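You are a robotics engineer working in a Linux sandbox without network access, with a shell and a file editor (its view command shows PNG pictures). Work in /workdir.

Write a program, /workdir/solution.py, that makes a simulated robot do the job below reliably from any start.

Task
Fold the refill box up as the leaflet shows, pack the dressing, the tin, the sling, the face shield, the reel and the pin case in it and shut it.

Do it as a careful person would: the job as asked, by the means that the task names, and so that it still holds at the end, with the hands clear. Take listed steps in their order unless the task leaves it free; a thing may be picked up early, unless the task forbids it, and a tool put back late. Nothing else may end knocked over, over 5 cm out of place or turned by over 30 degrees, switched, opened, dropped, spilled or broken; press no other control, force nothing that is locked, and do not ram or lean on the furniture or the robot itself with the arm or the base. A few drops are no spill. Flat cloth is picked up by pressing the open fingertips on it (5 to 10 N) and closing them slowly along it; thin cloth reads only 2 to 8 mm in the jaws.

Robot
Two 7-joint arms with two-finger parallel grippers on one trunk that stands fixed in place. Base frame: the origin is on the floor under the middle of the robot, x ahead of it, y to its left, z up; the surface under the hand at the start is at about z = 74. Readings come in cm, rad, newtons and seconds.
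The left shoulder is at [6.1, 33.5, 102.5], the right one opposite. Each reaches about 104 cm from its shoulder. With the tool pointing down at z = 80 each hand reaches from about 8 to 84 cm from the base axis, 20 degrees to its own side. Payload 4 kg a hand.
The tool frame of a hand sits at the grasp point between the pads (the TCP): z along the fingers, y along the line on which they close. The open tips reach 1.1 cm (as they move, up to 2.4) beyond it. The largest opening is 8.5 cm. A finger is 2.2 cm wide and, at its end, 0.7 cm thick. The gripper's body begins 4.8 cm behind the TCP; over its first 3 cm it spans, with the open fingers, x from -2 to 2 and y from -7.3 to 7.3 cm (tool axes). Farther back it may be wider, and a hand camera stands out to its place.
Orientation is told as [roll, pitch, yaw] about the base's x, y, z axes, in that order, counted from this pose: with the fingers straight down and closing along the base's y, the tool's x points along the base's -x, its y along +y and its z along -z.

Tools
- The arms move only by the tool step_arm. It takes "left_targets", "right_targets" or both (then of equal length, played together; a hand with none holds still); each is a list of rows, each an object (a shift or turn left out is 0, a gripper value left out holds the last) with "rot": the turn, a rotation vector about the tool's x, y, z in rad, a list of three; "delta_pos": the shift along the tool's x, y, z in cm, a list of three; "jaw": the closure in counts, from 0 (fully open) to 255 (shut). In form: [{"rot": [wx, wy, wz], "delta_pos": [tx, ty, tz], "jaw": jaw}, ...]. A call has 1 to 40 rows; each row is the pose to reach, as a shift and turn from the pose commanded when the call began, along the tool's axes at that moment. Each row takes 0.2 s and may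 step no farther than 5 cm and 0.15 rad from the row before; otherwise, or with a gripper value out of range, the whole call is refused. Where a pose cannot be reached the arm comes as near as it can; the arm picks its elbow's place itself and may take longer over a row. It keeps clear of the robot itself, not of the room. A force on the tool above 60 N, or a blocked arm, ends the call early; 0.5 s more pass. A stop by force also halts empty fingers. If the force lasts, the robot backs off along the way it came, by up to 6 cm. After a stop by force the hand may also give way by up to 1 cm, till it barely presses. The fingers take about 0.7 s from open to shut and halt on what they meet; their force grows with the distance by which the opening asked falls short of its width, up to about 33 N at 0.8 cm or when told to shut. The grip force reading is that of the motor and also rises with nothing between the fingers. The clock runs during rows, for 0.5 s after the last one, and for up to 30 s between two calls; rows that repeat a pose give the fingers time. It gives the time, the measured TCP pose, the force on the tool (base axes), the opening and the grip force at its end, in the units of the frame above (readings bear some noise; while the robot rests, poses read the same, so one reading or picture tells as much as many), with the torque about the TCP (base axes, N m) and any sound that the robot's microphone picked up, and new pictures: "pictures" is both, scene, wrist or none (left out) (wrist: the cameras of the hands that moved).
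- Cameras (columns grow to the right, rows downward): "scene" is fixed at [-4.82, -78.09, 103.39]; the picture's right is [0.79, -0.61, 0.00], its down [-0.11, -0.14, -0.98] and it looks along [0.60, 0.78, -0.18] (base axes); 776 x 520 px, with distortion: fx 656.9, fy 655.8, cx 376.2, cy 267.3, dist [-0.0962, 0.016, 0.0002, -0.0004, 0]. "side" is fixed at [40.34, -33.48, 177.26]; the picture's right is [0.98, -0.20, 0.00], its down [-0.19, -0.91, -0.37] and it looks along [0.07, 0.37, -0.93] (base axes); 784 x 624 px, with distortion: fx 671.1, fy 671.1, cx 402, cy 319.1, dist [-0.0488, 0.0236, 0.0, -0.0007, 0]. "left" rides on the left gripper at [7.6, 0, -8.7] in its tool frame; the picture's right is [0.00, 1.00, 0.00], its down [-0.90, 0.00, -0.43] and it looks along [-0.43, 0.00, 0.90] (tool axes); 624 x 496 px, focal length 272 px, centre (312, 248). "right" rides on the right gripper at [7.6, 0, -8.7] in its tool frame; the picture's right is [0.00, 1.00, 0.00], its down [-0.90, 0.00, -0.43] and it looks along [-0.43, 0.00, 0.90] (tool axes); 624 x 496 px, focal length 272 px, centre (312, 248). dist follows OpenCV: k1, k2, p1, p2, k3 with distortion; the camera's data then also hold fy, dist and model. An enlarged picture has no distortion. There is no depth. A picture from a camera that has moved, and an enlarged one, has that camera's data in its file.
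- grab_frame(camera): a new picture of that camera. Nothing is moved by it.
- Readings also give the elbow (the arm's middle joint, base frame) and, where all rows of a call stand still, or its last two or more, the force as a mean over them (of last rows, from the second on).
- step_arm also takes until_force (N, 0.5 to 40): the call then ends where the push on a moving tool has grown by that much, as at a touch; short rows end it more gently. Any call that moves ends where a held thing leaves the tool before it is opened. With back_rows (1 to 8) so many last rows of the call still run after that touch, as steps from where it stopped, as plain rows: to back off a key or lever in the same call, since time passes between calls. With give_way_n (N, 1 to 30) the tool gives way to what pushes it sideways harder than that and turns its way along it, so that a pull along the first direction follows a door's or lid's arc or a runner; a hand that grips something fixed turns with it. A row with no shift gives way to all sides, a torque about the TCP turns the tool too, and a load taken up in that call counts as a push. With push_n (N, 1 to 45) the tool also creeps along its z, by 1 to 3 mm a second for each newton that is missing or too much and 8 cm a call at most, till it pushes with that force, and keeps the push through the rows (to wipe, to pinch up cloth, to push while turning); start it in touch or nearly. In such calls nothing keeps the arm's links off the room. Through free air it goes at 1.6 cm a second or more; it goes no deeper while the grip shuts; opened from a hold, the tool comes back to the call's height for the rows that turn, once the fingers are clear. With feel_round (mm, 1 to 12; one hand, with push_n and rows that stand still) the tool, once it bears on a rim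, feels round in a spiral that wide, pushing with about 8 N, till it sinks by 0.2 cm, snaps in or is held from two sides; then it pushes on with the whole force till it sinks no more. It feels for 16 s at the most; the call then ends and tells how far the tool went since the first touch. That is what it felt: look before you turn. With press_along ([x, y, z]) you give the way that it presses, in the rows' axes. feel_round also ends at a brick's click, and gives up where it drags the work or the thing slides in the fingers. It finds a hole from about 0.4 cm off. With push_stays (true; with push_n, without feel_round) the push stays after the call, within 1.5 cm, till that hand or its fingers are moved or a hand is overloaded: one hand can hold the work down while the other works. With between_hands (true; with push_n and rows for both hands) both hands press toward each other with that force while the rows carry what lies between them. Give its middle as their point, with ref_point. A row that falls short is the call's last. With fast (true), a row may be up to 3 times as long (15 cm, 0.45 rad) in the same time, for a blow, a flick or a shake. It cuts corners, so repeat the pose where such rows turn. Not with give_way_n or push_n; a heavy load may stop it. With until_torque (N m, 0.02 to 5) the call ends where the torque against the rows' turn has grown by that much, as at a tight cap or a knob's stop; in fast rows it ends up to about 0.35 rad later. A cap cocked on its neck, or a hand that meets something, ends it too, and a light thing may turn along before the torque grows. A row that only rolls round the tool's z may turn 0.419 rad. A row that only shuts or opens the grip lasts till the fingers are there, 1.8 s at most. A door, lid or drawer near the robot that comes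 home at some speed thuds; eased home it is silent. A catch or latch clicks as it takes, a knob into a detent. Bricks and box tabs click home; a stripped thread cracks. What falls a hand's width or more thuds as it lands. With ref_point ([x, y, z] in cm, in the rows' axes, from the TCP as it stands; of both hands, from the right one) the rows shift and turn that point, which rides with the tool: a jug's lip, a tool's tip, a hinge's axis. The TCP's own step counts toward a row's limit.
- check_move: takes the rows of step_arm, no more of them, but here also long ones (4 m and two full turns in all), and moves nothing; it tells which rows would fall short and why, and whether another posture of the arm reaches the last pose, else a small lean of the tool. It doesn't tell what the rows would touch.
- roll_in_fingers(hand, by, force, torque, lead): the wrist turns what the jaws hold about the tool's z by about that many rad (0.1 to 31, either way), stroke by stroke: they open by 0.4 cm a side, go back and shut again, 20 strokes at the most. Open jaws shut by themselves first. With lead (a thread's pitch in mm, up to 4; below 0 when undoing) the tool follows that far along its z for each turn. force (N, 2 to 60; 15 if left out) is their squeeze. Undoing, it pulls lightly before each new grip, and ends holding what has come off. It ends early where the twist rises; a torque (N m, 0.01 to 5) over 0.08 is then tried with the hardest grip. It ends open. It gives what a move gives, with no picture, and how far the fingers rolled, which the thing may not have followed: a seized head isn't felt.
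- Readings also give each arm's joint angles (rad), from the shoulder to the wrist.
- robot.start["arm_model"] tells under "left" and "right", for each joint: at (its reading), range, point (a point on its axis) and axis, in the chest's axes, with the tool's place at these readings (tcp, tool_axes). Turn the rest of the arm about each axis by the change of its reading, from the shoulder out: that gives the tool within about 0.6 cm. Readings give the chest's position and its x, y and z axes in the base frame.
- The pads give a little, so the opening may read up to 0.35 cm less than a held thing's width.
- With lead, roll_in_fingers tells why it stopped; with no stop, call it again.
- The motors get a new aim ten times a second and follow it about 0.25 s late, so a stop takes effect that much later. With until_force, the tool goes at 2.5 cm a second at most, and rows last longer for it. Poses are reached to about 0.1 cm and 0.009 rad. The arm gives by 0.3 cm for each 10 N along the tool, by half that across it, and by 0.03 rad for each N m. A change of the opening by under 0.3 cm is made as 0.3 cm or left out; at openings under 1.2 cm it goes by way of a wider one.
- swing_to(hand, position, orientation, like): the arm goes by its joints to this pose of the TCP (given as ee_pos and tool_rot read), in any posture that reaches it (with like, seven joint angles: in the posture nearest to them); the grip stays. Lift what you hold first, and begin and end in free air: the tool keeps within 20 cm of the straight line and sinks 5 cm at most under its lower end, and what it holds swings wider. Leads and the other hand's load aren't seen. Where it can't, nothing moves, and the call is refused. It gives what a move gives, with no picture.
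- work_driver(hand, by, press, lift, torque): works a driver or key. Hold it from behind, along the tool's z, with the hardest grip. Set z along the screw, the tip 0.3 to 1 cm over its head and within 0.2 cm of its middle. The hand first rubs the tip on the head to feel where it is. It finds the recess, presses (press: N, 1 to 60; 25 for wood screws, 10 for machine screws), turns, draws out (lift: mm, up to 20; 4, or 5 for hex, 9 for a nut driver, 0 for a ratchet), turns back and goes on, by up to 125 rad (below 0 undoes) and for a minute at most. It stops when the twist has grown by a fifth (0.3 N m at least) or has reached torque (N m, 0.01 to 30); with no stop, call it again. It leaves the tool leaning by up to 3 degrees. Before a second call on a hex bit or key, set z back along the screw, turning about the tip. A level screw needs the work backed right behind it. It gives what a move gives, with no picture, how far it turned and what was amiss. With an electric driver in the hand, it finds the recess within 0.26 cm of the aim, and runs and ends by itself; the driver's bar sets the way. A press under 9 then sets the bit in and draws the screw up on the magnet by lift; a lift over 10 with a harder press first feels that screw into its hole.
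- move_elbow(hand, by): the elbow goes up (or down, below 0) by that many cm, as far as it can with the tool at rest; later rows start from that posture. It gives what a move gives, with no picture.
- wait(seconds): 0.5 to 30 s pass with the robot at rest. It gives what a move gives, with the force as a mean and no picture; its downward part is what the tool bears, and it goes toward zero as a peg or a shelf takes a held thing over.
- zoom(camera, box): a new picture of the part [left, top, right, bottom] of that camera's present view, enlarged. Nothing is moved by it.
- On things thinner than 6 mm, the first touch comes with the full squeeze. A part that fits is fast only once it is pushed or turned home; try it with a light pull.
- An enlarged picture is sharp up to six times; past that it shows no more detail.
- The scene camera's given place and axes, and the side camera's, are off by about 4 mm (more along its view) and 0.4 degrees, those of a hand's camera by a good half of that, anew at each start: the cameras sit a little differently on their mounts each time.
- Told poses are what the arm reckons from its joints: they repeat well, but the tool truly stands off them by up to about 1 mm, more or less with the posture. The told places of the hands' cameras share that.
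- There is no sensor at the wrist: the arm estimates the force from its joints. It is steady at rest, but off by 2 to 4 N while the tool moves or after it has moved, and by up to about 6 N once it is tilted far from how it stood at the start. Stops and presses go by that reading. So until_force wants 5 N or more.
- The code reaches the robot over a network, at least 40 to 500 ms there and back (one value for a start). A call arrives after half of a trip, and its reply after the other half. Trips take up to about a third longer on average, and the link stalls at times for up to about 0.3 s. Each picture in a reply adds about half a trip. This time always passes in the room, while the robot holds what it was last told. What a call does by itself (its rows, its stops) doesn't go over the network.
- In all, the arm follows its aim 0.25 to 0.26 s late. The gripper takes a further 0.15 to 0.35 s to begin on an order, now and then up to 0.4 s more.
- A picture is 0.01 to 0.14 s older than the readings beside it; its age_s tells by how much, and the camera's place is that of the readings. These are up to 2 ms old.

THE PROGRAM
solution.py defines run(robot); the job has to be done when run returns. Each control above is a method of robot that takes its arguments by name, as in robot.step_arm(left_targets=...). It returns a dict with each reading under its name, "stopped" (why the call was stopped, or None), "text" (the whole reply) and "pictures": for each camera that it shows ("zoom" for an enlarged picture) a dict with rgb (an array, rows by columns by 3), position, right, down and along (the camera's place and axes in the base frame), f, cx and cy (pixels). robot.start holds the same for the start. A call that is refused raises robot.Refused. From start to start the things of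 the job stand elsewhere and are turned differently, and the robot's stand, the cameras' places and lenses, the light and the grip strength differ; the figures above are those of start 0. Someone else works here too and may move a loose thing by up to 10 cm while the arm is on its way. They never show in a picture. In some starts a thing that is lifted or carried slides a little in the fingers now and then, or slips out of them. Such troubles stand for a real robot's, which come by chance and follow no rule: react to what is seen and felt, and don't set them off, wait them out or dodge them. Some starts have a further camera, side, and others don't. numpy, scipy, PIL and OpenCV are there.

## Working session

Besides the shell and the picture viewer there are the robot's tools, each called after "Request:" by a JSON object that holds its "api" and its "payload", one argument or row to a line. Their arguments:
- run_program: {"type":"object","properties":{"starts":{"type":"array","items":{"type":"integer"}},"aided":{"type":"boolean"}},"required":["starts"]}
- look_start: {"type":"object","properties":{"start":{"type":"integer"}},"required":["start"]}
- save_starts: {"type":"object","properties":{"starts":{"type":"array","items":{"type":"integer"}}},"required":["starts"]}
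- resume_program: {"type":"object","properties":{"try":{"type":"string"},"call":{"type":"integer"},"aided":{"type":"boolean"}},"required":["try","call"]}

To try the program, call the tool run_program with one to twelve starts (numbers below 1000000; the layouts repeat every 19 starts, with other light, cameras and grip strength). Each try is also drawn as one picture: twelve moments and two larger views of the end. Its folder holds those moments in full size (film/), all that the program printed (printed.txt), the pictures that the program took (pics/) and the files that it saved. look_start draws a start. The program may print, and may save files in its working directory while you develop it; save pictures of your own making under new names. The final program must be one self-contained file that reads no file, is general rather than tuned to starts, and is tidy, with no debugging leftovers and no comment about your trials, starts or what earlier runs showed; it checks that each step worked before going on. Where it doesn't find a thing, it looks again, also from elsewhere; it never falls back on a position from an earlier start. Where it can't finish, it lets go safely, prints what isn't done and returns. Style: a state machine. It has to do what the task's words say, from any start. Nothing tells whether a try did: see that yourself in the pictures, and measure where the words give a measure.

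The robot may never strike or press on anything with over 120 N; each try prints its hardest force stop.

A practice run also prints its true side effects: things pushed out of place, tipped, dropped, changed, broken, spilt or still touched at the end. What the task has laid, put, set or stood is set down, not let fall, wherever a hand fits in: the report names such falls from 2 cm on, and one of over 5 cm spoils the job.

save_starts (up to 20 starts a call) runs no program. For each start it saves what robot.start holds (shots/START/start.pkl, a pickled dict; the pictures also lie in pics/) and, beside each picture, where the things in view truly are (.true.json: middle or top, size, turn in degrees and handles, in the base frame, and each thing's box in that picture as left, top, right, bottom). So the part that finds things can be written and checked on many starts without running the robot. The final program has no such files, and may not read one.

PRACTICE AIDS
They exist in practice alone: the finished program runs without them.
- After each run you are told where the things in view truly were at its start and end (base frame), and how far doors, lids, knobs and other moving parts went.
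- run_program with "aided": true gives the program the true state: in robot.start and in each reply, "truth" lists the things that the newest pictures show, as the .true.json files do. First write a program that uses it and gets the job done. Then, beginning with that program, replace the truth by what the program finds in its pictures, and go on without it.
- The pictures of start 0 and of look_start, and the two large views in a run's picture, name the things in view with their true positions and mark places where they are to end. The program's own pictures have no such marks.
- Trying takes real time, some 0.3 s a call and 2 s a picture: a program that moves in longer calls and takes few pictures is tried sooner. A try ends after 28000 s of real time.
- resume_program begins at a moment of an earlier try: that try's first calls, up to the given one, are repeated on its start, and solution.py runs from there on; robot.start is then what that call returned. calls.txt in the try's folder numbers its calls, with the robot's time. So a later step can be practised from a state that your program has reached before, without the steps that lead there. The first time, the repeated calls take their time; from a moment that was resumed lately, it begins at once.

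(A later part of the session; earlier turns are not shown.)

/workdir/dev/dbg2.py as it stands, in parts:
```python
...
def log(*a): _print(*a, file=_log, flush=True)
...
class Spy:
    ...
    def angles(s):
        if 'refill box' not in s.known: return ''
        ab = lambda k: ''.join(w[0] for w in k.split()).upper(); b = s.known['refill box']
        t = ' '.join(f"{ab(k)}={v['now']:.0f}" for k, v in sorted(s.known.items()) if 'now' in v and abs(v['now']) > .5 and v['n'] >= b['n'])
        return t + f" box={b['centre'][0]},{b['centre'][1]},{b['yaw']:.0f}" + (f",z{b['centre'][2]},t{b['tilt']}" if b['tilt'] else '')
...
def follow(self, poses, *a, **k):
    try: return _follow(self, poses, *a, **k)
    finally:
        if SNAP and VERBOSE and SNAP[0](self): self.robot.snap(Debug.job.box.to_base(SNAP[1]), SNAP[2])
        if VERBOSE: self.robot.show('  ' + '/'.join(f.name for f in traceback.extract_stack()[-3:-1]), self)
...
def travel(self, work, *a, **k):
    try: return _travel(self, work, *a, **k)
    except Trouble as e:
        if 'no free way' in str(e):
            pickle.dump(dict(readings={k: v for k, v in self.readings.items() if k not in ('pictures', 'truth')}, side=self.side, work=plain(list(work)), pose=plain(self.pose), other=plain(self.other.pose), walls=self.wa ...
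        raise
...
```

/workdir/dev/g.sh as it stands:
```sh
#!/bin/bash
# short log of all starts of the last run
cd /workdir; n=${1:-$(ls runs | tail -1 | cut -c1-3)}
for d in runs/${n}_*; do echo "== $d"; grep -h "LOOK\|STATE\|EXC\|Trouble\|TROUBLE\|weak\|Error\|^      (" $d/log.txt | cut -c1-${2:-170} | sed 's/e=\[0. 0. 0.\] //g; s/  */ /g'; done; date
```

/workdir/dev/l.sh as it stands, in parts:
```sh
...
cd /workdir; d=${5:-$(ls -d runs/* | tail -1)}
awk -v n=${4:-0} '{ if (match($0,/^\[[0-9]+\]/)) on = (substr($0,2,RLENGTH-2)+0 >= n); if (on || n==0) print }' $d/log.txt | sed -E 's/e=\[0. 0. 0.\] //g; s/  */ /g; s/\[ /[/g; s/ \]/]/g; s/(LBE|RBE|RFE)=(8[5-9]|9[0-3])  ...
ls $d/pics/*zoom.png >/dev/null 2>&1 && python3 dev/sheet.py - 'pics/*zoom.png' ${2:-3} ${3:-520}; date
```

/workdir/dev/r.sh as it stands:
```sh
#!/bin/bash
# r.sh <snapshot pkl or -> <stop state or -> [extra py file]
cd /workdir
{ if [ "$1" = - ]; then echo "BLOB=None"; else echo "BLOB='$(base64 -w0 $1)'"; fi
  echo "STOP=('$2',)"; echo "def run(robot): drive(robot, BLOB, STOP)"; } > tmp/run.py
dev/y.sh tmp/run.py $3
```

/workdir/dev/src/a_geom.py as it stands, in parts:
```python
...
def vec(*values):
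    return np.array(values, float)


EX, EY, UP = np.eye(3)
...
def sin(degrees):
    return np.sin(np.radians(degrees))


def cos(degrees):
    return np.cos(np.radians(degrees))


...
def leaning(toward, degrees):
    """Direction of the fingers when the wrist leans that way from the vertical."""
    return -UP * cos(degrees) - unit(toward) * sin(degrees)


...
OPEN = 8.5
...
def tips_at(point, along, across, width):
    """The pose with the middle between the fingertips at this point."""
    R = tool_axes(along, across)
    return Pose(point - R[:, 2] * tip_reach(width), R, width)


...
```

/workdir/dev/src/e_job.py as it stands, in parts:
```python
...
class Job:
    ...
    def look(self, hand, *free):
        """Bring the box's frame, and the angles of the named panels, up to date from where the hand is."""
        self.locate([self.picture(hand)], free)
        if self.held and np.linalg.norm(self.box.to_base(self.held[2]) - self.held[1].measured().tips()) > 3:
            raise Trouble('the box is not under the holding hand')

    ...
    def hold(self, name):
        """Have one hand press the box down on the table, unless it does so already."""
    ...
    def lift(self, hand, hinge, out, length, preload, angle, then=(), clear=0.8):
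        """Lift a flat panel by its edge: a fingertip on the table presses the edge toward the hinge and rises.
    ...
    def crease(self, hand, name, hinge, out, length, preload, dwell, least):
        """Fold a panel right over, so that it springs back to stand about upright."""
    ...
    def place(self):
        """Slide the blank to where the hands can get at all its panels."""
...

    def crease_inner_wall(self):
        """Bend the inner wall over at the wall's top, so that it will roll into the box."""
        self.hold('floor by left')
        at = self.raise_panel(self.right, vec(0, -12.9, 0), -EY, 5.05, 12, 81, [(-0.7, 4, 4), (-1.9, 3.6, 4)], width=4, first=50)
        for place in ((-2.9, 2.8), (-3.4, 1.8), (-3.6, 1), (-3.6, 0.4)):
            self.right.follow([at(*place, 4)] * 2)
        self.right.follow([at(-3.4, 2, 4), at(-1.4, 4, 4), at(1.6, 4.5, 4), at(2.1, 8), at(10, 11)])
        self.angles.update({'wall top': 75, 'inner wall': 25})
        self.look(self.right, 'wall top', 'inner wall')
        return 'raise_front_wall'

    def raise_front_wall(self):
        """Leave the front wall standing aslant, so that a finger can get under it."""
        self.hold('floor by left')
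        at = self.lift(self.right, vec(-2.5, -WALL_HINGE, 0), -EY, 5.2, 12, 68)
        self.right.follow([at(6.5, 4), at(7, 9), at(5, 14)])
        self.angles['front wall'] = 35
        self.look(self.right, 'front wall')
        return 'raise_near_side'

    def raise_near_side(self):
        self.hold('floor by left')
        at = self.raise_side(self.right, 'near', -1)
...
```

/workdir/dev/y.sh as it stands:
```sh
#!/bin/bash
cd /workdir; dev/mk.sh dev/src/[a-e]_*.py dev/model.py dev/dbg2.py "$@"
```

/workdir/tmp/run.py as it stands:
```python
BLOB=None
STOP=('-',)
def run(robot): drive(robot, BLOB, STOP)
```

```bash
cd /workdir; dev/g.sh 066 150 | cut -c1-150
```

```text
== runs/066_start0
[0] STATE survey t=0 box=48.3,12.1,-80
[7] LOOK [ 48.25 12.08 -79.88] err [-0.05 -0.02 0.12] 1.00 1724
[7] STATE place t=24 box=48.3,12.1,-80
[11] LOOK [ 48.25 12.13 -79.81] err [-0.05 0.03 0.19] 0.99 1749
[19] LOOK [ 47.05 16.05 -10.75] err [-0.05 -0.15 0.25] 1.00 1581
[23] LOOK [ 47.05 16.1 -10.75] err [-0.05 -0.1 0.25] 1.00 1883
[31] LOOK [47.22 16.12 -0.25] err [ 0.02 0.02 -0.25] 1.00 1595
[31] STATE crease_ears t=63 box=47.2,16.1,0
[34] LOOK [47.12 16.07 -0.25] err [-0.08 -0.03 -0.25] 0.99 1196
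[39] LOOK [47.17 16.2 -0.31] err [-0.03 -0. -0.31] 1.00 769
[48] LOOK [47.15 16.35 0.44] err [-0.05 0.05 0.44] 1.00 751 far front ear=88(88)
[50] LOOK [47.22 16.25 0.44] err [ 0.02 -0.05 0.44] 1.00 883
[58] LOOK [47.2 16.27 0.19] err [-0. -0.03 0.19] 1.00 900 far back ear=88(89)
[60] LOOK [47.3 16.3 0.56] err [ 0.1 -0. 0.56] 1.00 1197
[68] LOOK [47.27 16.3 0.69] err [ 0.07 -0. 0.69] 1.00 1108 near back ear=86(88)
 (69 step_arm) stopped in row 2 (right hand): the held thing left the tool; the commanded pose is now the measured one
[74] LOOK [47.27 16.35 0.56] err [-0.02 -0.05 0.56] 0.99 1441
[79] LOOK [47.32 16.42 0.75] err [0.02 0.02 0.75] 1.00 859
[87] LOOK [47.3 16.62 -0.06] err [ 0. 0.02 -0.06] 1.00 846 near front ear=88(88)
[87] STATE crease_inner_wall t=162 LBE=88 LFE=88 RBE=89 RFE=88 box=47.3,16.6,0
[89] LOOK [47.25 16.62 -0.19] err [-0.05 0.02 -0.19] 0.98 961
[101] LOOK [47.3 16.85 -0.12] err [ 0. 0.15 -0.12] 0.93 675 wall top=86(74) inner wall=2(17)
[101] STATE raise_front_wall t=182 IW=17 RBE=89 RFE=88 WT=74 box=47.3,16.7,0
[103] LOOK [47.27 16.67 -0.19] err [-0.02 -0.03 -0.19] 0.98 954
[109] LOOK [47.27 16.77 -0.25] err [-0.02 0.07 -0.25] 0.99 830 front wall=35(35)
[109] STATE raise_near_side t=194 FW=35 IW=17 RBE=89 RFE=88 WT=74 box=47.3,16.7,0
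[111] LOOK [47.33 16.77 -0.25] err [ 0.03 0.07 -0.25] 0.98 1051
[120] LOOK [47.6 16.77 0.25] err [-0.1 0.07 0.25] 0.99 1186 near side=48(46)
[120] STATE stand_walls t=211 FW=34 LBE=88 LFE=88 LS=46 RBE=89 box=47.7,16.7,0
 (121 step_arm) stopped in row 2 (left hand): the held thing left the tool; the commanded pose is now the measured one
[125] LOOK [47.5 16.62 0.25] err [-0.1 0.02 0.25] 0.99 1155
[130] LOOK [47.52 16.72 0.38] err [-0.18 0.02 0.38] 1.00 946
 (140 step_arm) stopped in row 2 (right hand): the held thing left the tool; the commanded pose is now the measured one
[143] LOOK [47.4 16.82 1.5 ] err [ 0. -0.08 0.5 ] 0.98 744 front wall=36(34)
[151] STATE roll_inner_wall t=270 FW=88 IW=17 LFE=91 LS=87 RBE=89 RFE=90 RS=92 WT=72 box=47.4,16.9,1
 (154 step_arm) stopped in row 6 (right hand): the held thing left the tool; the commanded pose is now the measured one
[166] STATE press_tabs t=298 FW=90 IW=104 LFE=90 LS=88 RBE=89 RFE=90 RS=92 WT=70 box=47.2,16.6,3
 (167 step_arm) stopped in row 2 (left hand): the held thing left the tool; the commanded pose is now the measured one
 (175 step_arm) heard: click, click
[181] LOOK [47.02 16.85 4.25] err [ 0.02 -0.05 0.25] 0.98 598 front wall=93(89)
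[181] STATE bring_box t=321 FW=89 IW=85 LFE=90 LS=90 RBE=89 RFE=90 RS=90 WT=94 box=47.0,16.9,4
[185] LOOK [46.98 16.8 4.38] err [-0.02 -0.1 0.38] 0.98 1882
[193] LOOK [47.3 12. 0.44] err [-0.1 -0.1 0.44] 0.99 1839
[193] STATE crease_wings t=341 FW=89 IW=85 LBE=88 RBE=88 RS=90 WT=94 box=47.4,12.1,0
[196] LOOK [47.32 12.15 0.44] err [-0.08 0.05 0.44] 0.98 690
[201] LOOK [47.47 12.1 0.62] err [ 0.07 -0.1 0.62] 1.00 935
[209] LOOK [47.55 12.15 1.12] err [ 0.15 -0.05 0.12] 0.99 846 far wing=90(94)
[211] LOOK [47.38 12.15 0.94] err [-0.02 -0.05 -0.06] 1.00 955
[219] LOOK [47.72 12.18 -0.06] err [ 0.02 -0.12 -0.06] 1.00 843 near wing=89(94)
[219] STATE crease_flap t=388 LBE=88 LLW=94 LS=90 RBE=88 RLW=94 box=47.7,12.3,0
[221] LOOK [47.97 12.28 0. ] err [ 0.27 -0.02 0. ] 0.99 823
[229] LOOK [47.97 12.28 0.12] err [ 0.27 -0.02 0.12] 0.99 758 flap=49(50)
[229] STATE raise_back_wall t=404 LBE=88 LLW=94 LS=90 LF=50 RBE=88 RLW=94 box=47.7,12.3,0
 (230 step_arm) stopped in row 2 (right hand): the held thing left the tool; the commanded pose is now the measured one
[235] LOOK [47.85 12.48 0. ] err [ 0.05 -0.02 0. ] 0.95 1063
[240] LOOK [47.97 12.48 -0.12] err [ 0.17 -0.02 -0.12] 0.99 819 flap=46(50)
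[245] LOOK [47.87 12.35 0. ] err [ 0.07 -0.15 0. ] 0.98 895 back wall=37(-0)
[246] STATE pick t=453 FW=89 IW=85 LFE=90 LS=90 LF=50 RFE=90 RS=90 WT=94 box=47.8,12.5,0
[255] STATE put t=469 FW=89 IW=85 LFE=90 LF=50 RFE=90 WT=94 box=47.8,12.5,0
[257] LOOK [47.95 12.23 0. ] err [ 0.15 -0.27 0. ] 0.93 513
[262] LOOK [47.95 12.2 0.38] err [ 0.15 -0.2 0.38] 0.98 792
[262] STATE pick t=479 FW=89 IW=85 LBE=88 LFE=90 LS=90 LF=50 RFE=90 WT=94 box=47.8,12.4,0
[269] STATE put t=493 FW=89 LFE=90 LLW=94 LF=50 RLW=94 WT=94 box=47.8,12.4,0
[271] LOOK [47.75 12.25 0.31] err [-0.05 -0.15 0.31] 0.96 480
[276] LOOK [47.9 12.1 -0.12] err [ 0.1 -0.2 -0.12] 0.97 930
[288] STATE pick t=524 FW=89 IW=85 LFE=90 LS=90 LF=50 RFE=90 RS=90 WT=94 box=47.8,12.3,0
[295] STATE put t=538 FW=89 IW=85 LF=50 RFE=90 RLW=94 WT=94 box=47.8,12.3,0
 weak fit 0.86 673 [47.67 12.08 0. ]
 weak fit 0.86 673 [47.68 12.08 0. ]
 weak fit 0.63 606 [ 45.25 33.98 -166.5 ]
TROUBLE put: the box is not to be seen as it should be
[297] STATE recover t=541 BW=37 FW=89 IW=85 RBE=89 RFE=90 RLW=94 RS=90 WT=94 box=47.8,12.3,0
[307] LOOK [47.85 12.13 0.12] err [ 0.05 -0.17 0.12] 0.99 2592 back wall=34(37) lid=2(0)
[307] STATE pick t=562 FW=89 IW=85 LFE=90 LS=90 RFE=90 RS=90 WT=94 box=47.8,12.3,0
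[317] STATE put t=582 FW=89 LLW=94 LF=50 RFE=90 RLW=94 WT=94 box=47.8,12.3,0
[319] LOOK [47.62 12.1 -0.06] err [-0.18 -0.2 -0.06] 0.89 676
[324] LOOK [47.67 12.15 0.06] err [-0.13 -0.15 0.06] 0.95 918
[324] STATE pick t=592 BW=37 IW=85 LF=50 RBE=89 RFE=90 RLW=94 RS=90 WT=94 box=47.8,12.3,0
[331] STATE put t=605 BW=37 LBE=88 LLW=94 LF=50 RFE=90 RLW=94 box=47.8,12.3,0
[333] LOOK [47.67 12.1 0.06] err [-0.13 -0.2 0.06] 0.99 1106
[338] LOOK [47.77 12.08 0.69] err [-0.03 -0.22 0.69] 0.99 1032
[338] STATE pick t=616 BW=37 IW=85 LBE=88 LS=90 LF=50 RBE=89 WT=94 box=47.8,12.3,0
[345] STATE put t=628 BW=37 LBE=88 LLW=94 LF=50 RBE=89 RLW=94 box=47.8,12.3,0
[347] LOOK [47.67 12.15 -0.06] err [-0.13 -0.15 -0.06] 0.88 453
[352] LOOK [47.72 12.1 -0.06] err [-0.18 -0.2 -0.06] 0.93 711
[352] STATE pick t=638 FW=89 IW=85 LLW=94 LF=50 RBE=89 RFE=90 RS=90 WT=94 box=47.9,12.3,0
[359] STATE put t=650 BW=37 LBE=88 LLW=94 LF=50 RBE=89 RLW=94 box=47.9,12.3,0
[361] LOOK [47.92 12.03 0.06] err [ 0.02 -0.27 0.06] 1.00 657
[366] LOOK [47.85 12.05 -0.38] err [-0.05 -0.25 -0.38] 0.98 801
[366] STATE pick t=660 BW=37 LBE=88 LFE=90 LLW=94 LS=90 LF=50 WT=94 box=47.9,12.3,0
[366] STATE check_contents t=660 BW=37 LBE=88 LFE=90 LLW=94 LS=90 LF=50 WT=94 box=47.9,12.3,0
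[368] LOOK [47.8 12.13 -0.19] err [-0.1 -0.17 -0.19] 0.99 968
[368] STATE tip_lid t=663 FW=89 IW=85 LFE=90 LLW=94 LS=90 LF=50 WT=94 box=47.9,12.3,0
[370] LOOK [47.85 12.63 -0.19] err [-0.05 0.33 -0.19] 0.98 911
[376] STATE tuck_flap t=688 BW=90 FW=89 IW=85 LFE=90 L=60 LF=50 RFE=90 WT=94 box=47.8,11.9,0
[390] STATE check_lid t=713 BW=88 FW=89 IW=85 LFE=90 L=94 LF=85 RFE=90 WT=94 box=47.7,12.4,0
[394] LOOK [47.8 12.15 -0.44] err [ 0.1 -0.25 -0.44] 0.98 970 back wall=85(88) lid=92(94)
[395] STATE end t=725 BW=88 FW=89 IW=85 LBE=89 LFE=90 LF=85 WT=94 box=47.7,12.4,0
== runs/066_start10
[0] STATE survey t=0 box=51.7,18.5,-1
[6] LOOK [51.75 18.45 -0.75] err [ 0.05 -0.05 0.25] 1.00 1920
[6] STATE place t=8 box=51.7,18.5,-1
[10] LOOK [51.83 18.48 -0.62] err [ 0.13 -0.02 0.38] 1.00 1634
[18] LOOK [49.38 15.85 -0.12] err [ 0.08 -0.05 -0.12] 1.00 1597
[18] STATE crease_ears t=29 box=49.3,15.9,0
[21] LOOK [49.42 15.9 -0.12] err [ 0.12 0. -0.12] 1.00 1197
[26] LOOK [49.23 16. -0.88] err [-0.07 0. -0.88] 1.00 754
[34] LOOK [49.28 16.12 -0.12] err [-0.02 0.02 -0.12] 1.00 751 far front ear=91(89)
[36] LOOK [49.3 16.03 -0.38] err [ 0. -0.07 -0.38] 1.00 850
[45] LOOK [49.33 16. -0.62] err [ 0.03 0. -0.62] 1.00 884 far back ear=88(89)
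[47] LOOK [49.35 15.9 -0.19] err [ 0.05 -0.1 -0.19] 1.00 1237
[55] LOOK [49.35 15.93 0.06] err [ 0.05 -0.07 0.06] 1.00 1127 near back ear=87(89)
 (56 step_arm) stopped in row 2 (right hand): the held thing left the tool; the commanded pose is now the measured one
[60] LOOK [49.35 15.98 0.06] err [-0.05 -0.12 0.06] 0.98 1444
[65] LOOK [49.48 16.08 0.5 ] err [ 0.08 -0.02 0.5 ] 1.00 854
[73] LOOK [49.43 16.18 -0.25] err [ 0.03 -0.12 0.75] 1.00 837 near front ear=92(89)
[73] STATE crease_inner_wall t=139 LBE=89 LFE=89 RBE=89 RFE=89 box=49.4,16.3,-1
[75] LOOK [49.45 16.25 -0.12] err [ 0.05 -0.05 0.88] 0.95 1014
[87] LOOK [49.45 16.3 -0.12] err [-0.05 0. 0.88] 0.95 685 wall top=76(81) inner wall=21(11)
[87] STATE raise_front_wall t=161 IW=11 RBE=89 RFE=89 WT=81 box=49.5,16.3,-1
[89] LOOK [49.63 15.97 -0.69] err [ 0.13 -0.33 0.31] 0.96 952
[96] LOOK [49.58 16.35 -0.69] err [ 0.08 -0.15 0.31] 0.97 772 front wall=40(38)
[96] STATE raise_near_side t=176 FW=38 IW=11 RBE=89 RFE=89 WT=82 box=49.5,16.5,-1
[98] LOOK [49.55 16.4 -0.88] err [ 0.05 -0.1 0.12] 1.00 929
[106] LOOK [49.73 16.3 -0.38] err [ 0.03 -0.1 -0.38] 1.00 1058 near side=47(46)
[106] STATE stand_walls t=195 FW=37 LBE=89 LFE=89 LS=46 RBE=89 box=49.7,16.4,0
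 (107 step_arm) stopped in row 2 (left hand): the held thing left the tool; the commanded pose is now the measured one
[111] LOOK [49.8 16.2 -0.12] err [ 0.1 -0.2 0.88] 0.97 1099
[116] LOOK [49.48 16.25 -1.06] err [-0.12 -0.15 -0.06] 1.00 943
 (126 step_arm) stopped in row 2 (right hand): the held thing left the tool; the commanded pose is now the measured one
[129] LOOK [49.4 16.35 0.38] err [ 0. -0.25 0.38] 1.00 724 front wall=37(29)
[137] STATE roll_inner_wall t=260 FW=85 IW=11 LFE=90 LS=87 RBE=89 RFE=90 RS=92 WT=79 box=49.4,16.6,0
TROUBLE roll_inner_wall: the inner wall has not rolled in
[151] STATE recover t=289 FW=89 IW=68 LFE=90 LS=90 RBE=89 RFE=90 RS=92 WT=93 box=49.2,16.2,2
 (153 step_arm) stopped in row 2 (left hand): the held thing left the tool; the commanded pose is now the measured one
[162] LOOK [46.98 15.95 2.44] err [-0.02 -0.15 0.44] 0.96 3174 near side=50(57) far side=60(60) front wall=49(47) wall top=75(67) inner wall=22(34)
[162] STATE stand_walls t=309 FW=47 IW=34 LFE=93 LS=57 RBE=89 RFE=91 RS=60 WT=67 box=47.0,16.1,2
[165] LOOK [47.18 15.95 2.94] err [ 0.18 -0.15 0.94] 0.98 788
[170] LOOK [47.08 15.5 3. ] err [0.48 0. 1. ] 0.96 824
 (181 step_arm) stopped in row 2 (right hand): the held thing left the tool; the commanded pose is now the measured one
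[184] LOOK [46.78 15.45 3. ] err [ 0.18 -0.05 1. ] 0.95 692 front wall=40(38)
[192] STATE roll_inner_wall t=373 FW=75 IW=43 LFE=140 LS=52 RBE=89 RFE=172 RS=89 WT=70 box=46.4,16.1,0
 (197 step_arm) stopped in row 6 (right hand): the held thing left the tool; the commanded pose is now the measured one
 (202 step_arm) heard: click, click
[207] STATE press_tabs t=404 FW=84 IW=90 LFE=122 LS=47 RBE=89 RFE=151 RS=92 WT=91 box=46.2,15.5,3
 (208 step_arm) stopped in row 2 (left hand): the held thing left the tool; the commanded pose is now the measured one
 weak fit 0.72 707 [42.48 15.1 2.75]
 weak fit 0.72 705 [41.83 13.85 2.38]
 weak fit 0.62 584 [ 33.5 31.68 -132. ]
TROUBLE press_tabs: the box is not to be seen as it should be
[222] STATE recover t=430 FW=56 IW=72 LFE=112 LS=47 RBE=89 RFE=118 RS=51 WT=104 box=45.5,16.7,3
[229] LOOK [45.4 16.6 3. ] err [-0.1 -0.1 0. ] 0.92 3223 near side=40(47) far side=50(51) front wall=56(56) wall top=82(104) inner wall=94(72)
[229] STATE stand_walls t=444 FW=56 IW=72 LBE=89 LFE=112 LS=47 RFE=118 RS=51 WT=104 box=45.5,16.7,3
 weak fit 0.83 773 [45.48 16.65 3.75]
 weak fit 0.83 773 [45.48 16.65 3.75]
 weak fit 0.83 773 [45.48 16.65 3.75]
TROUBLE stand_walls: the box is not to be seen as it should be
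[232] STATE recover t=455 FW=56 IW=72 LBE=89 LFE=112 LS=47 RFE=118 WT=104 box=45.5,16.7,3
[240] LOOK [45.4 16.6 3. ] err [-0.1 -0.1 0. ] 0.93 2979 near side=42(47) far side=50(51) front wall=56(56) wall top=80(104) inner wall=96(72)
[240] STATE stand_walls t=471 FW=56 IW=72 LBE=89 LFE=112 LS=47 RBE=89 RFE=118 WT=104 box=45.5,16.7,3
 weak fit 0.85 766 [45.48 16.68 3.69]
 weak fit 0.85 766 [45.48 16.68 3.69]
 weak fit 0.85 766 [45.48 16.68 3.69]
TROUBLE stand_walls: the box is not to be seen as it should be
[243] STATE recover t=481 FW=56 IW=72 LBE=89 LFE=112 LS=47 RFE=118 WT=104 box=45.5,16.7,3
[252] LOOK [45.38 16.6 3. ] err [-0.12 -0.1 0. ] 0.93 3179 near side=43(47) far side=50(51) front wall=56(56) wall top=90(104) inner wall=88(72)
[252] STATE stand_walls t=499 FW=56 IW=72 LBE=89 LFE=112 LS=47 RBE=89 RFE=118 WT=104 box=45.5,16.7,3
 weak fit 0.83 770 [45.5 16.68 3.75]
 weak fit 0.83 770 [45.5 16.68 3.75]
 weak fit 0.83 770 [45.5 16.68 3.75]
TROUBLE stand_walls: the box is not to be seen as it should be
[255] STATE recover t=508 FW=56 IW=72 LBE=89 LFE=112 LS=47 RFE=118 WT=104 box=45.5,16.7,3
[263] LOOK [45.4 16.6 2.94] err [-0.1 -0.1 -0.06] 0.93 3003 near side=43(47) far side=50(51) front wall=56(56) wall top=94(104) inner wall=86(72)
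[263] STATE stand_walls t=525 FW=56 IW=72 LBE=89 LFE=112 LS=47 RBE=89 RFE=118 WT=104 box=45.5,16.7,3
 weak fit 0.84 758 [45.5 16.65 3.81]
 weak fit 0.84 758 [45.5 16.65 3.81]
 weak fit 0.84 758 [45.5 16.65 3.81]
TROUBLE stand_walls: the box is not to be seen as it should be
[266] STATE recover t=533 FW=56 IW=72 LBE=89 LFE=112 LS=47 RFE=118 WT=104 box=45.5,16.7,3
[274] LOOK [45.4 16.6 3. ] err [-0.1 -0.1 0. ] 0.93 3063 near side=42(47) far side=50(51) front wall=56(56) wall top=97(104) inner wall=86(72)
[274] STATE stand_walls t=548 FW=56 IW=72 LBE=89 LFE=112 LS=47 RBE=89 RFE=118 WT=104 box=45.5,16.7,3
 weak fit 0.83 763 [45.48 16.65 3.69]
 weak fit 0.83 763 [45.48 16.65 3.69]
 weak fit 0.83 763 [45.48 16.65 3.69]
TROUBLE stand_walls: the box is not to be seen as it should be
[277] STATE recover t=557 FW=56 IW=72 LBE=89 LFE=112 LS=47 RFE=118 WT=104 box=45.5,16.7,3
[285] LOOK [45.4 16.6 3.06] err [-0.1 -0.1 0.06] 0.93 3034 near side=42(47) far side=50(51) front wall=56(56) wall top=96(104) inner wall=82(72)
[285] STATE stand_walls t=572 FW=56 IW=72 LBE=89 LFE=112 LS=47 RBE=89 RFE=118 WT=104 box=45.5,16.7,3
 weak fit 0.85 772 [45.5 16.65 3.69]
 weak fit 0.85 772 [45.5 16.65 3.69]
 weak fit 0.85 772 [45.5 16.65 3.69]
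TROUBLE stand_walls: the box is not to be seen as it should be
[289] STATE give_up t=584 FW=56 IW=72 LBE=89 LFE=112 LS=47 RFE=118 WT=104 box=45.5,16.7,3
TROUBLE Not done: folding the box up, packing the dressing, packing the tin, packing the sling, packing the face shield, packing the reel, packing the
[290] STATE end t=589 FW=56 IW=72 LBE=89 LFE=112 LS=47 RFE=118 WT=104 box=45.5,16.7,3
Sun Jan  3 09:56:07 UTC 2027
```

```bash
cd /workdir && awk '{ if (match($0,/^\[[0-9]+\]/)) {n=substr($0,2,RLENGTH-2)+0}; if (n>=125 && n<=153) print }' runs/066_start10/log.txt | sed -E 's/  */ /g; s/\[ /[/g; s/ \]/]/g; s/(LBE|RBE)=(8[5-9]|9[0-3]) //g; s/ t=[0-9]+//' | cut -c1-200; echo;  awk '{ if (match($0,/^\[[0-9]+\]/)) {n=substr($0,2,RLENGTH-2)+0}; if (n>=150 && n<=180) print }' runs/066_start0/log.txt | sed -E 's/  */ /g; s/\[ /[/g; s/ \]/]/g; s/(LBE|RBE)=(8[5-9]|9[0-3]) //g; s/ t=[0-9]+//' | cut -c1-200
```

```text
[125] stand_walls/bear |l e=[0. 0. 0.] F=[2.9 0. 37.9] w=8.64 g=3 z=0.21 FW=29 LFE=83 LS=46 RFE=89 RS=92 box=49.5,16.6,0
 (126 step_arm) stopped in row 2 (right hand): the held thing left the tool; the commanded pose is now the measured one
[127] let_go/release |r e=[0.07 0.05 -0.04] F=[-0.1 0.5 0.2] w=5.00 g=0 z=3.16 IW=11 LFE=83 LS=46 RFE=89 RS=92 box=49.5,16.6,0
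[128] travel/travel |r e=[0.01 -0.05 0.02] F=[-0.2 0.8 1.8] w=8.52 g=0 z=13.03 FW=29 IW=11 LFE=83 RFE=89 RS=92 WT=82 box=49.4,16.6,0
[129] LOOK [49.4 16.35 0.38] err [0. -0.25 0.38] 1.00 724 front wall=37(29)
[130] travel/travel |r e=[-0.03 -0.03 -0.11] F=[-0.3 0.1 1.4] w=8.52 g=0 z=0.91 FW=29 LFE=83 LS=46 RFE=89 RS=92 WT=82 box=49.4,16.6,0
[131] step/stand_walls |r e=[-0.24 0.04 0.11] F=[-4.3 1.4 4.5] w=8.52 g=0 z=1.30 FW=29 IW=11 LFE=88 LS=92 RFE=89 RS=92 WT=82 box=49.4,16.6,0
[132] step/stand_walls |r e=[-0.15 -0.21 -0.11] F=[-3.6 -0.3 -0.7] w=8.52 g=0 z=1.61 FW=29 IW=11 LFE=88 LS=92 RFE=89 RS=92 WT=82 box=49.4,16.6,0
[133] step/stand_walls |r e=[-0.05 -0.21 -0.1] F=[-3.4 -2.1 0.6] w=8.56 g=0 z=2.94 FW=41 IW=11 LFE=88 LS=92 RFE=89 RS=92 WT=82 box=49.4,16.6,0
[134] step/stand_walls |r e=[-0.02 -0.23 -0.12] F=[-1. -1.8 0.3] w=6.88 g=1 z=3.51 FW=64 IW=11 LFE=89 LS=92 RFE=89 RS=92 WT=82 box=49.4,16.6,0
[135] step/stand_walls |r e=[-0.03 -0.7 -0.14] F=[-2.8 -9.5 2.6] w=4.68 g=12 z=3.61 FW=85 IW=11 LFE=90 LS=92 RFE=90 RS=92 WT=80 box=49.4,16.6,0
[136] step/stand_walls |r e=[0.18 -0.56 -0.11] F=[0. -8.6 1.3] w=7.72 g=4 z=3.84 IW=11 LFE=90 LS=87 RFE=90 RS=92 WT=79 box=49.4,16.6,0
[137] step/stand_walls |r e=[-0.12 -0.41 -0.17] F=[-3.7 -6.7 0.4] w=5.68 g=4 z=3.61 FW=85 IW=11 LFE=90 LS=87 RFE=90 RS=92 WT=79 box=49.4,16.6,0
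[137] STATE roll_inner_wall FW=85 IW=11 LFE=90 LS=87 RFE=90 RS=92 WT=79 box=49.4,16.6,0
[138] step/roll_inner_wall |r e=[-0.01 -0.25 -0.07] F=[-1.5 -4.1 0.6] w=5.00 g=1 z=3.60 FW=85 IW=11 LFE=91 LS=87 RFE=90 RS=92 WT=79 box=49.4,16.6,0
[139] step/roll_inner_wall |r e=[0.17 -0.31 0.22] F=[-1.1 -6. 6.3] w=4.40 g=3 z=3.39 FW=85 IW=14 LFE=91 LS=87 RFE=90 RS=92 WT=82 box=49.4,16.6,0
[140] step/roll_inner_wall |r e=[0.23 -0.2 0.46] F=[-0.6 -3.7 8.4] w=3.80 g=4 z=2.94 FW=86 IW=23 LFE=89 LS=90 RFE=90 RS=92 WT=93 box=49.4,16.7,0
[141] step/roll_inner_wall |r e=[0.33 -0.13 0.5] F=[-1. -3.3 9.8] w=3.16 g=5 z=1.89 FW=88 IW=45 LFE=90 LS=90 RFE=90 RS=92 WT=98 box=49.4,16.7,0
[142] step/roll_inner_wall |r e=[0.27 -0.1 0.46] F=[1.1 -0.6 7.1] w=2.84 g=5 z=1.15 FW=89 IW=56 LFE=90 LS=90 RFE=90 RS=92 WT=98 box=49.4,16.7,0
[143] step/roll_inner_wall |r e=[0.27 0.75 0.31] F=[1.4 10.8 1.5] w=2.44 g=24 z=0.98 FW=89 IW=63 LFE=90 LS=90 RFE=90 RS=92 WT=97 box=49.3,16.5,1
[144] step/roll_inner_wall |r e=[0.31 0.45 -0.25] F=[4.2 8.3 -0.4] w=2.32 g=20 z=0.98 FW=89 IW=64 LFE=90 LS=90 RFE=90 RS=92 WT=96 box=49.2,16.2,2
[145] step/roll_inner_wall |r e=[0.29 0.35 0.68] F=[-0.3 2.3 8.4] w=2.28 g=24 z=1.43 FW=89 IW=64 LFE=90 LS=90 RFE=90 RS=92 WT=95 box=49.2,16.2,2
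[146] step/roll_inner_wall |r e=[0.31 0.34 0.18] F=[4.8 5.4 0.8] w=2.16 g=22 z=1.42 FW=89 IW=65 LFE=90 LS=90 RFE=90 RS=92 WT=95 box=49.2,16.2,2
[147] step/roll_inner_wall |r e=[0.27 0.27 0.97] F=[-1.1 -0.6 14.5] w=2.16 g=21 z=1.73 FW=89 IW=66 LFE=90 LS=90 RFE=90 RS=92 WT=94 box=49.2,16.2,2
[148] step/roll_inner_wall |r e=[0.3 0.33 0.28] F=[3.3 4.8 3.7] w=2.12 g=20 z=1.52 FW=89 IW=66 LFE=90 LS=90 RFE=90 RS=92 WT=94 box=49.2,16.2,2
[149] step/roll_inner_wall |r e=[0.26 0.25 1.08] F=[-1.2 -1.4 16.5] w=2.12 g=25 z=1.83 FW=89 IW=66 LFE=90 LS=90 RFE=90 RS=92 WT=94 box=49.2,16.2,2
[150] step/roll_inner_wall |r e=[0.3 0.3 0.4] F=[2.9 5.6 4.3] w=2.04 g=23 z=1.65 FW=89 IW=67 LFE=90 LS=90 RFE=90 RS=92 WT=93 box=49.2,16.2,2
[151] step/roll_inner_wall |r e=[0.27 0.24 1.12] F=[-2.3 -1.8 17.1] w=2.08 g=24 z=1.87 FW=89 IW=68 LFE=90 LS=90 RFE=90 RS=92 WT=93 box=49.2,16.2,2
TROUBLE roll_inner_wall: the inner wall has not rolled in
[151] STATE recover FW=89 IW=68 LFE=90 LS=90 RFE=90 RS=92 WT=93 box=49.2,16.2,2
[152] recover/clear_hands |r e=[-0.12 -0.04 -1.1] F=[0.5 1.4 0.4] w=3.24 g=0 z=13.56 FW=87 IW=38 LFE=89 RFE=90 RS=92 WT=88 box=49.2,16.2,2
 (153 step_arm) stopped in row 2 (left hand): the held thing left the tool; the commanded pose is now the measured one

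[150] step/stand_walls |r e=[-0. -0.53 -0.32] F=[-4.7 -9.8 -0.3] w=7.62 g=4 z=3.61 IW=17 LFE=90 LS=88 RFE=90 RS=92 WT=72 box=47.4,16.9,1
[151] step/stand_walls |r e=[-0.29 -0.41 -0.3] F=[-5.9 -10.6 -2.5] w=5.64 g=4 z=3.47 FW=88 IW=17 LFE=91 LS=87 RFE=90 RS=92 WT=72 box=47.4,16.9,1
[151] STATE roll_inner_wall FW=88 IW=17 LFE=91 LS=87 RFE=90 RS=92 WT=72 box=47.4,16.9,1
[152] step/roll_inner_wall |r e=[-0.12 -0.19 -0.18] F=[-3.6 -6.9 -1.9] w=5.00 g=2 z=3.48 FW=88 IW=17 LFE=91 LS=87 RFE=90 RS=92 WT=71 box=47.4,16.9,1
[153] step/roll_inner_wall |r e=[0.03 -0.28 0.12] F=[-1.2 -8.2 6.] w=4.28 g=3 z=3.31 FW=88 IW=21 LFE=94 LS=86 RFE=90 RS=92 WT=75 box=47.4,16.9,1
 (154 step_arm) stopped in row 6 (right hand): the held thing left the tool; the commanded pose is now the measured one
[155] step/roll_inner_wall |r e=[0.17 -0.24 0.19] F=[2.2 -6. 3.2] w=3.64 g=2 z=2.69 FW=89 IW=27 LFE=92 LS=89 RFE=90 RS=92 WT=92 box=47.4,16.9,1
[156] step/roll_inner_wall |r e=[0.17 -0.22 0.74] F=[1.5 -8.1 11.1] w=3.16 g=6 z=2.14 FW=90 IW=40 LFE=91 LS=90 RFE=90 RS=92 WT=98 box=47.4,16.9,1
[157] step/roll_inner_wall |r e=[0.2 -0.2 0.59] F=[0.6 -6.4 9.9] w=2.75 g=6 z=1.30 FW=90 IW=55 LFE=90 LS=90 RFE=90 RS=92 WT=98 box=47.4,16.9,1
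[158] step/roll_inner_wall |r e=[0.16 0.67 0.53] F=[2.9 7. 3.6] w=2.28 g=28 z=1.20 FW=89 IW=67 LFE=90 LS=90 RFE=90 RS=92 WT=93 box=47.4,16.9,2
[159] step/roll_inner_wall |r e=[0.18 0.43 -0.1] F=[4.9 5.3 0.4] w=2.04 g=26 z=1.15 FW=89 IW=76 LFE=90 LS=89 RFE=90 RS=92 WT=88 box=47.2,16.7,3
[160] step/roll_inner_wall |r e=[0.15 0.34 0.77] F=[1.4 -1.7 10.3] w=2.01 g=25 z=1.52 FW=89 IW=76 LFE=90 LS=89 RFE=90 RS=92 WT=87 box=47.2,16.6,3
[161] step/roll_inner_wall |r e=[0.18 0.24 0.14] F=[2. 1.3 0.4] w=1.60 g=30 z=1.44 FW=89 IW=95 LFE=90 LS=88 RFE=90 RS=92 WT=76 box=47.2,16.6,3
[162] step/roll_inner_wall |r e=[0.16 0.12 0.79] F=[-0.6 -4.4 12.9] w=1.56 g=29 z=1.54 FW=89 IW=95 LFE=90 LS=88 RFE=90 RS=92 WT=75 box=47.2,16.6,3
[163] step/roll_inner_wall |r e=[0.17 0.23 0.12] F=[4. 3.7 1.] w=1.53 g=27 z=1.43 FW=89 IW=102 LFE=90 LS=88 RFE=90 RS=92 WT=69 box=47.2,16.6,3
[164] step/roll_inner_wall |r e=[0.15 0.06 0.73] F=[1.9 -3. 11.2] w=1.39 g=24 z=1.49 FW=89 IW=102 LFE=90 LS=88 RFE=90 RS=92 WT=72 box=47.2,16.6,3
[165] step/roll_inner_wall |r e=[0.17 0.25 0.02] F=[4.8 5.7 -0.5] w=1.50 g=33 z=1.33 FW=89 IW=104 LFE=90 LS=88 RFE=90 RS=92 WT=68 box=47.2,16.6,3
[166] step/roll_inner_wall |r e=[0.11 0.01 0.64] F=[1.7 -3.5 10.9] w=1.29 g=33 z=1.39 FW=90 IW=104 LFE=90 LS=88 RFE=90 RS=92 WT=70 box=47.2,16.6,3
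[166] STATE press_tabs FW=90 IW=104 LFE=90 LS=88 RFE=90 RS=92 WT=70 box=47.2,16.6,3
 (167 step_arm) stopped in row 2 (left hand): the held thing left the tool; the commanded pose is now the measured one
[168] let_go/release |l e=[-0.03 0.01 -0.07] F=[0.3 0.3 -0.4] w=8.53 g=0 z=3.04 FW=90 IW=109 LFE=90 LS=88 RFE=90 RS=88 WT=71 box=47.3,16.7,2
[169] press_tabs/shift |l e=[-0.08 -0.12 -0.05] F=[-1.4 1.4 -0.8] w=8.53 g=0 z=8.98 FW=90 IW=109 LFE=90 LS=88 RFE=90 RS=88 WT=71 box=47.3,16.7,2
[170] travel/travel |l e=[-0.1 -0.06 -0.08] F=[-1.3 1.2 -0.3] w=0.00 g=27 z=8.41 FW=90 IW=109 LFE=90 LS=88 RFE=90 RS=88 WT=71 box=47.3,16.7,2
[171] step/press_tabs |l e=[-0.12 -0.05 -0.13] F=[-1.1 0.5 0.2] w=0.00 g=27 z=6.36 FW=90 IW=109 LFE=90 LS=88 RFE=90 RS=88 WT=72 box=47.3,16.7,2
[172] feel/shift |l e=[0. 0. 0.] F=[-0.5 1.8 2.5] w=0.00 g=26 z=5.51 FW=90 IW=108 LFE=90 LS=88 RFE=90 RS=88 WT=72 box=47.3,16.7,2
[173] press_tabs/shift |l e=[0.02 -0.01 0.31] F=[-1.7 2.3 7.4] w=0.00 g=27 z=5.42 FW=90 IW=108 LFE=90 LS=88 RFE=90 RS=88 WT=72 box=47.3,16.7,2
[174] press_tabs/bear |l e=[0. 0. 0.] F=[-5.7 -15.6 39.7] w=0.00 g=22 z=5.28 FW=90 IW=102 LFE=90 LS=89 RFE=90 RS=89 WT=78 box=47.4,16.7,2
 (175 step_arm) heard: click, click
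[175] step/press_tabs |r e=[-0.03 0.22 -0.03] F=[-0.5 3.1 -2.9] w=1.39 g=2 z=1.36 FW=90 IW=87 LFE=90 LS=90 RFE=90 RS=90 WT=93 box=47.2,16.8,4
[177] step/press_tabs |r e=[-0.07 -0.06 0.01] F=[-0.8 -1.6 -0.6] w=1.33 g=0 z=1.40 FW=90 IW=87 LFE=90 LS=90 RFE=90 RS=90 WT=94 box=47.2,16.8,5
[178] press_tabs/release |l e=[-0.35 -0.13 -1.08] F=[-0.7 0.4 -0.2] w=0.00 g=27 z=7.08 FW=89 IW=85 LFE=90 LS=90 RFE=90 RS=90 WT=94 box=47.0,16.9,4
[179] step/press_tabs |l e=[0.06 0.05 0.08] F=[-0.1 1.2 -0.6] w=6.60 g=0 z=14.65 FW=89 IW=85 LFE=90 LS=90 RFE=90 RS=90 WT=94 box=47.0,16.9,4
[180] step/press_tabs |r e=[0.09 -0.01 0.02] F=[0.6 -0.5 1.] w=8.53 g=0 z=16.72 FW=89 IW=85 LFE=90 LS=90 RFE=90 RS=90 WT=94 box=47.0,16.9,4
```

```bash
cd /workdir && cat > dev/seg.sh <<'E'
#!/bin/bash
# seg.sh <run dir> <from> <to> [width]
awk -v a=$2 -v b=$3 '{ if (match($0,/^\[[0-9]+\]/)) {n=substr($0,2,RLENGTH-2)+0}; if (n>=a && n<=b) print }' /workdir/runs/$1/log.txt | grep -v "held thing left" | sed -E 's/e=\[0. 0. 0.\] //g; s/  */ /g; s/\[ /[/g; s/ \]/]/g; s/(LBE|RBE|LFE|RFE)=(8[5-9]|9[0-3]) //g; s/ t=[0-9]+//; s/ g=0//; s/ (LLW|RLW)=9[3-5]//g' | cut -c1-${4:-200}
E
chmod +x dev/seg.sh; dev/seg.sh 066_start10 76 87; dev/seg.sh 066_start0 90 101; grep -l "crease_inner_wall" runs/05*/log.txt | tail -3; grep -h "crease_inner_wall\|raise_panel" $(grep -l "STATE crease_inner_wall" runs/05*_start1/log.txt | tail -1) | grep "IW=" | cut -c1-220 | head -12
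```

```text
[76] raise_panel/lift |r e=[-0.03 0.17 -0.01] F=[-0.4 0. 1.3] w=8.52 z=1.19 box=49.4,16.3,-1
[77] feel/shift |r F=[-0.1 0.3 1.2] w=8.52 z=0.13 box=49.4,16.3,-1
[78] raise_panel/lift |r e=[0.02 -0.86 0.01] F=[-0.4 -11.3 6.] w=8.56 g=1 z=0.10 box=49.4,16.3,-1
[79] raise_panel/lift |r e=[0.05 -0.85 0.14] F=[-2.9 -11.3 7.2] w=8.56 g=1 z=4.02 IW=26 WT=25 box=49.5,16.3,-1
[80] crease_inner_wall/raise_panel |r e=[-0.04 -0.01 -0.06] F=[-0.6 0.9 2.6] w=8.52 z=0.19 FW=1 IW=7 WT=7 box=49.5,16.3,-1
[81] crease_inner_wall/raise_panel |r e=[0.07 -0.31 -0.07] F=[-0.3 -3.4 1.6] w=4.12 g=2 z=3.70 FW=10 IW=25 WT=86 box=49.5,16.3,-1
[82] step/crease_inner_wall |r e=[0.05 -0.24 0.] F=[-0.7 -3.5 2.6] w=4.12 g=2 z=2.97 FW=7 IW=23 WT=112 box=49.5,16.3,-1
[83] step/crease_inner_wall |r e=[0.04 -0.25 0.05] F=[1.2 -2.3 4.4] w=4.12 g=2 z=2.01 FW=1 IW=23 WT=131 box=49.5,16.3,-1
[84] step/crease_inner_wall |r e=[0.07 -0.1 0.17] F=[0.6 -2. 5.2] w=4.08 g=1 z=1.33 IW=22 WT=145 box=49.5,16.3,-1
[85] step/crease_inner_wall |r e=[0.04 0.02 0.26] F=[0.1 -1.2 6.1] w=4.08 g=1 z=0.81 IW=22 WT=155 box=49.5,16.3,-1
[86] step/crease_inner_wall |r e=[-0.06 -0.03 -0.1] F=[-0.2 1.7 1.1] w=8.48 z=11.03 IW=11 WT=81 box=49.5,16.3,-1
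[87] LOOK [49.45 16.3 -0.12] err [-0.05 0. 0.88] 0.95 685 wall top=76(81) inner wall=21(11)
[87] STATE raise_front_wall IW=11 WT=81 box=49.5,16.3,-1
[90] raise_panel/lift |r e=[0.05 -0.03 -0.11] F=[1.8 -1.5 -0.9] w=8.47 z=1.07 box=47.3,16.6,0
[91] feel/shift |r F=[0.6 -1. -0.3] w=8.53 z=0.03 box=47.3,16.6,0
[92] raise_panel/lift |r e=[0.08 -0.89 0.02] F=[-0.7 -13.1 3.8] w=8.57 g=1 z=0.01 box=47.3,16.6,0
[93] raise_panel/lift |r e=[0.12 -0.84 0.15] F=[-1.5 -12.6 6.8] w=8.57 g=1 z=3.92 IW=25 WT=25 box=47.3,16.7,0
[94] crease_inner_wall/raise_panel |r e=[-0.02 -0.03 -0.01] F=[1.4 1. 1.4] w=8.53 z=0.13 IW=8 WT=7 box=47.3,16.7,0
[95] crease_inner_wall/raise_panel |r e=[0.05 -0.26 0.18] F=[-0.3 -5.5 3.4] w=4.08 g=2 z=3.84 FW=5 IW=36 WT=77 box=47.3,16.7,0
[96] step/crease_inner_wall |r e=[0.06 -0.15 0.18] F=[1.9 -2.5 2.9] w=4.08 g=2 z=3.04 FW=3 IW=34 WT=102 box=47.3,16.7,0
[97] step/crease_inner_wall |r e=[0.02 -0.01 0.25] F=[0.9 -2.3 3.3] w=4.08 g=1 z=2.10 IW=33 WT=121 box=47.3,16.7,0
[98] step/crease_inner_wall |r e=[0.02 0.12 0.38] F=[1.2 -0.7 5.1] w=4.05 z=1.42 IW=32 WT=134 box=47.3,16.7,0
[99] step/crease_inner_wall |r e=[0.05 0.2 0.39] F=[1. -0.6 3.7] w=4.05 z=0.83 IW=32 WT=144 box=47.3,16.7,0
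[100] step/crease_inner_wall |r e=[-0.07 -0. 0.06] F=[-0.9 -1.7 -0.4] w=8.53 z=11.12 IW=17 WT=74 box=47.3,16.7,0
[101] LOOK [47.3 16.85 -0.12] err [0. 0.15 -0.12] 0.93 675 wall top=86(74) inner wall=2(17)
[101] STATE raise_front_wall IW=17 WT=74 box=47.3,16.7,0
```

```bash
cd /workdir && python3 - <<'E'
p='dev/src/e_job.py'; s=open(p).read()
old=s[s.index("    def crease_inner_wall(self):"):s.index("    def raise_front_wall(self):")]
new='''    def crease_inner_wall(self):
        """Bend the inner wall over. A push on its edge, toward the hinge, makes it bend at its own crease."""
        right = self.right

        def on_edge(angle, radius, width=4):
            point = vec(0, -13.14 - radius * cos(angle), 0.46 + radius * sin(angle))
            return self.box.place([tips_at(point, leaning(-EY, np.interp(angle, [50, 120], [42, 0])), EX, width)])[0]

        self.hold('floor by left')
        at = self.lift(right, vec(0, -12.9, 0), -EY, 5.05, 12, 70)
        right.follow([at(4, 4.4), at(6.5, 3.5), at(6.5, 7)])
        arc = [on_edge(angle, 4.35) for angle in range(35, 146, 10)]
        right.travel([on_edge(35, 7), *arc], height=7)
        right.follow([on_edge(32, 5.5)], step=1)
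        for k in range(0, 12, 2): right.follow(arc[k:k+2], step=0.5, angle=0.08)
        right.follow([on_edge(160, 3.6), on_edge(178, 3.6), on_edge(178, 3.6)], step=0.5)
        right.follow([on_edge(angle, 4.4) for angle in (150, 120, 90, 60)] + [on_edge(60, 8), on_edge(55, 14, OPEN)], step=1.5)
        self.angles.update({'wall top': 12, 'inner wall': 80})
        self.look(right, 'inner wall')
        return 'raise_front_wall'

'''
s=s.replace(old,new); open(p,'w').write(s)
E
dev/r.sh runs/066_start10/s073.pkl bring_box
```

```text
(no output)
```

Request:
{"api": "resume_program", "payload": {
  "try": "runs/066_start10",
  "call": 73,
  "aided": true
}}

```text
start 10: the program ran to its end; ended at 689 s after 273 calls; force stops 0; side effects: none; picture: runs/067_start10/film.png
truly, at the start (base frame, cm): refill box middle [51.7, 18.5, 74.1], turned -1.0 degrees; dressing middle [55.0, -10.3, 75.3], turned 68.0 degrees; refill box inside top [51.7, 18.7, 74.3], turned -1.0 degrees; tin middle [51.2, -18.8, 75.3], turned 61.0 degrees; sling middle [62.9, -13.7, 75.4], turned 71.0 degrees; face shield middle [70.8, -17.2, 75.3], turned 63.0 degrees; reel middle [59.1, -22.3, 75.2], turned 64.0 degrees; pin case middle [66.9, -25.8, 75.2], turned 67.0 degrees; refill box left front ear middle [38.5, 8.4, 74.1], turned to -0.0 degrees (shut 90.0, open 0.0); refill tray middle [61.0, -18.0, 74.6], turned 66.0 degrees; refill box front wall middle [51.6, 8.4, 74.1], turned to -0.0 degrees (shut 90.0, open 0.0); refill box left side middle [38.6, 18.7, 74.1], turned to 0.0 degrees (shut 90.0, open 0.0); refill box wall top middle [51.6, 5.6, 74.1], turned to -0.0 degrees (shut 90.0, open 0.0); refill box inner wall middle [51.5, 2.9, 74.1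], turned to -0.0 degrees (shut 90.0, open 0.0); refill box left back ear middle [38.8, 28.7, 74.1], turned to 0.0 degrees (shut 90.0, open 0.0); refill box back wall middle [51.9, 28.6, 74.1], turned to -0.0 degrees (shut 90.0, open 0.0)
truly, at the end (base frame, cm): refill box middle [41.9, 14.6, 74.2], turned 13.0 degrees; dressing middle [55.0, -10.3, 75.3], turned 68.0 degrees; refill box inside top [41.8, 14.8, 74.3], turned 13.0 degrees; tin middle [51.2, -18.8, 75.3], turned 61.0 degrees; sling middle [62.9, -13.7, 75.4], turned 71.0 degrees; face shield middle [70.8, -17.2, 75.3], turned 63.0 degrees; reel middle [59.1, -22.3, 75.2], turned 64.0 degrees; pin case middle [66.9, -25.8, 75.2], turned 67.0 degrees; refill box left front ear middle [33.5, 4.8, 77.9], turned to 83.8 degrees (shut 90.0, open 0.0); refill box left back ear middle [30.1, 19.5, 77.8], turned to 88.7 degrees (shut 90.0, open 0.0); refill box left side middle [29.8, 11.8, 75.9], turned to 45.2 degrees (shut 90.0, open 0.0); refill box inner wall middle [45.0, 1.1, 77.2], turned to 59.7 degrees (shut 90.0, open 0.0); refill box front wall middle [44.1, 4.7, 74.4], turned to 6.8 degrees (shut 90.0, open 0.0); refill box wall top middle [44.8, 2.1, 74.8], turned to 7.8 degrees (shut 90.0, open 0.0); refill box back wall middle [39.6, 24.5, 74.2], turned to -0.0 degrees (shut 90.0, open 0.0); refill box right front ear middle [53.0, 9.6, 77.9], turned to 89.0 degrees (shut 90.0, open 0.0)
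truly, parts that move: refill box left front ear turns from 90 (shut) to 0 (open) degrees: -0 at the start, -0 to 172 on the way, 83.8 at the end; refill box front wall turns from 90 (shut) to 0 (open) degrees: -0 at the start, -0.1 to 16.6 on the way, 6.8 at the end; refill box left side turns from 90 (shut) to 0 (open) degrees: 0 at the start, 0 to 91.9 on the way, 45.2 at the end; refill box wall top turns from 90 (shut) to 0 (open) degrees: -0 at the start, -0 to 23.4 on the way, 7.8 at the end; refill box inner wall turns from 90 (shut) to 0 (open) degrees: -0 at the start, -0 to 154.4 on the way, 59.7 at the end; refill box left back ear turns from 90 (shut) to 0 (open) degrees: 0 at the start, 0 to 172 on the way, 88.7 at the end; refill box back wall turns from 90 (shut) to 0 (open) degrees: -0 at the start, -0 to 0.1 on the way, -0 at the end; refill box right side turns from 90 (shut) to 0 (open) degrees: 0 at the start, 0 to 92 on the way, 53.6 at the end
raise_front_wall: the box is not to be seen as it should be
raise_front_wall: something lies in the way beside the panel
raise_front_wall: something lies in the way beside the panel
roll_inner_wall: the inner wall has not rolled in
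roll_inner_wall: the inner wall has not rolled in
stand_walls: the box is not to be seen as it should be
stand_walls: the box is not to be seen as it should be
stand_walls: the box is not to be seen as it should be
stand_walls: the box is not to be seen as it should be
stand_walls: the box is not to be seen as it should be
stand_walls: the box is not to be seen as it should be
Not done: folding the box up, packing the dressing, packing the tin, packing the sling, packing the face shield, packing the reel, packing the pin case, shutting the box
```

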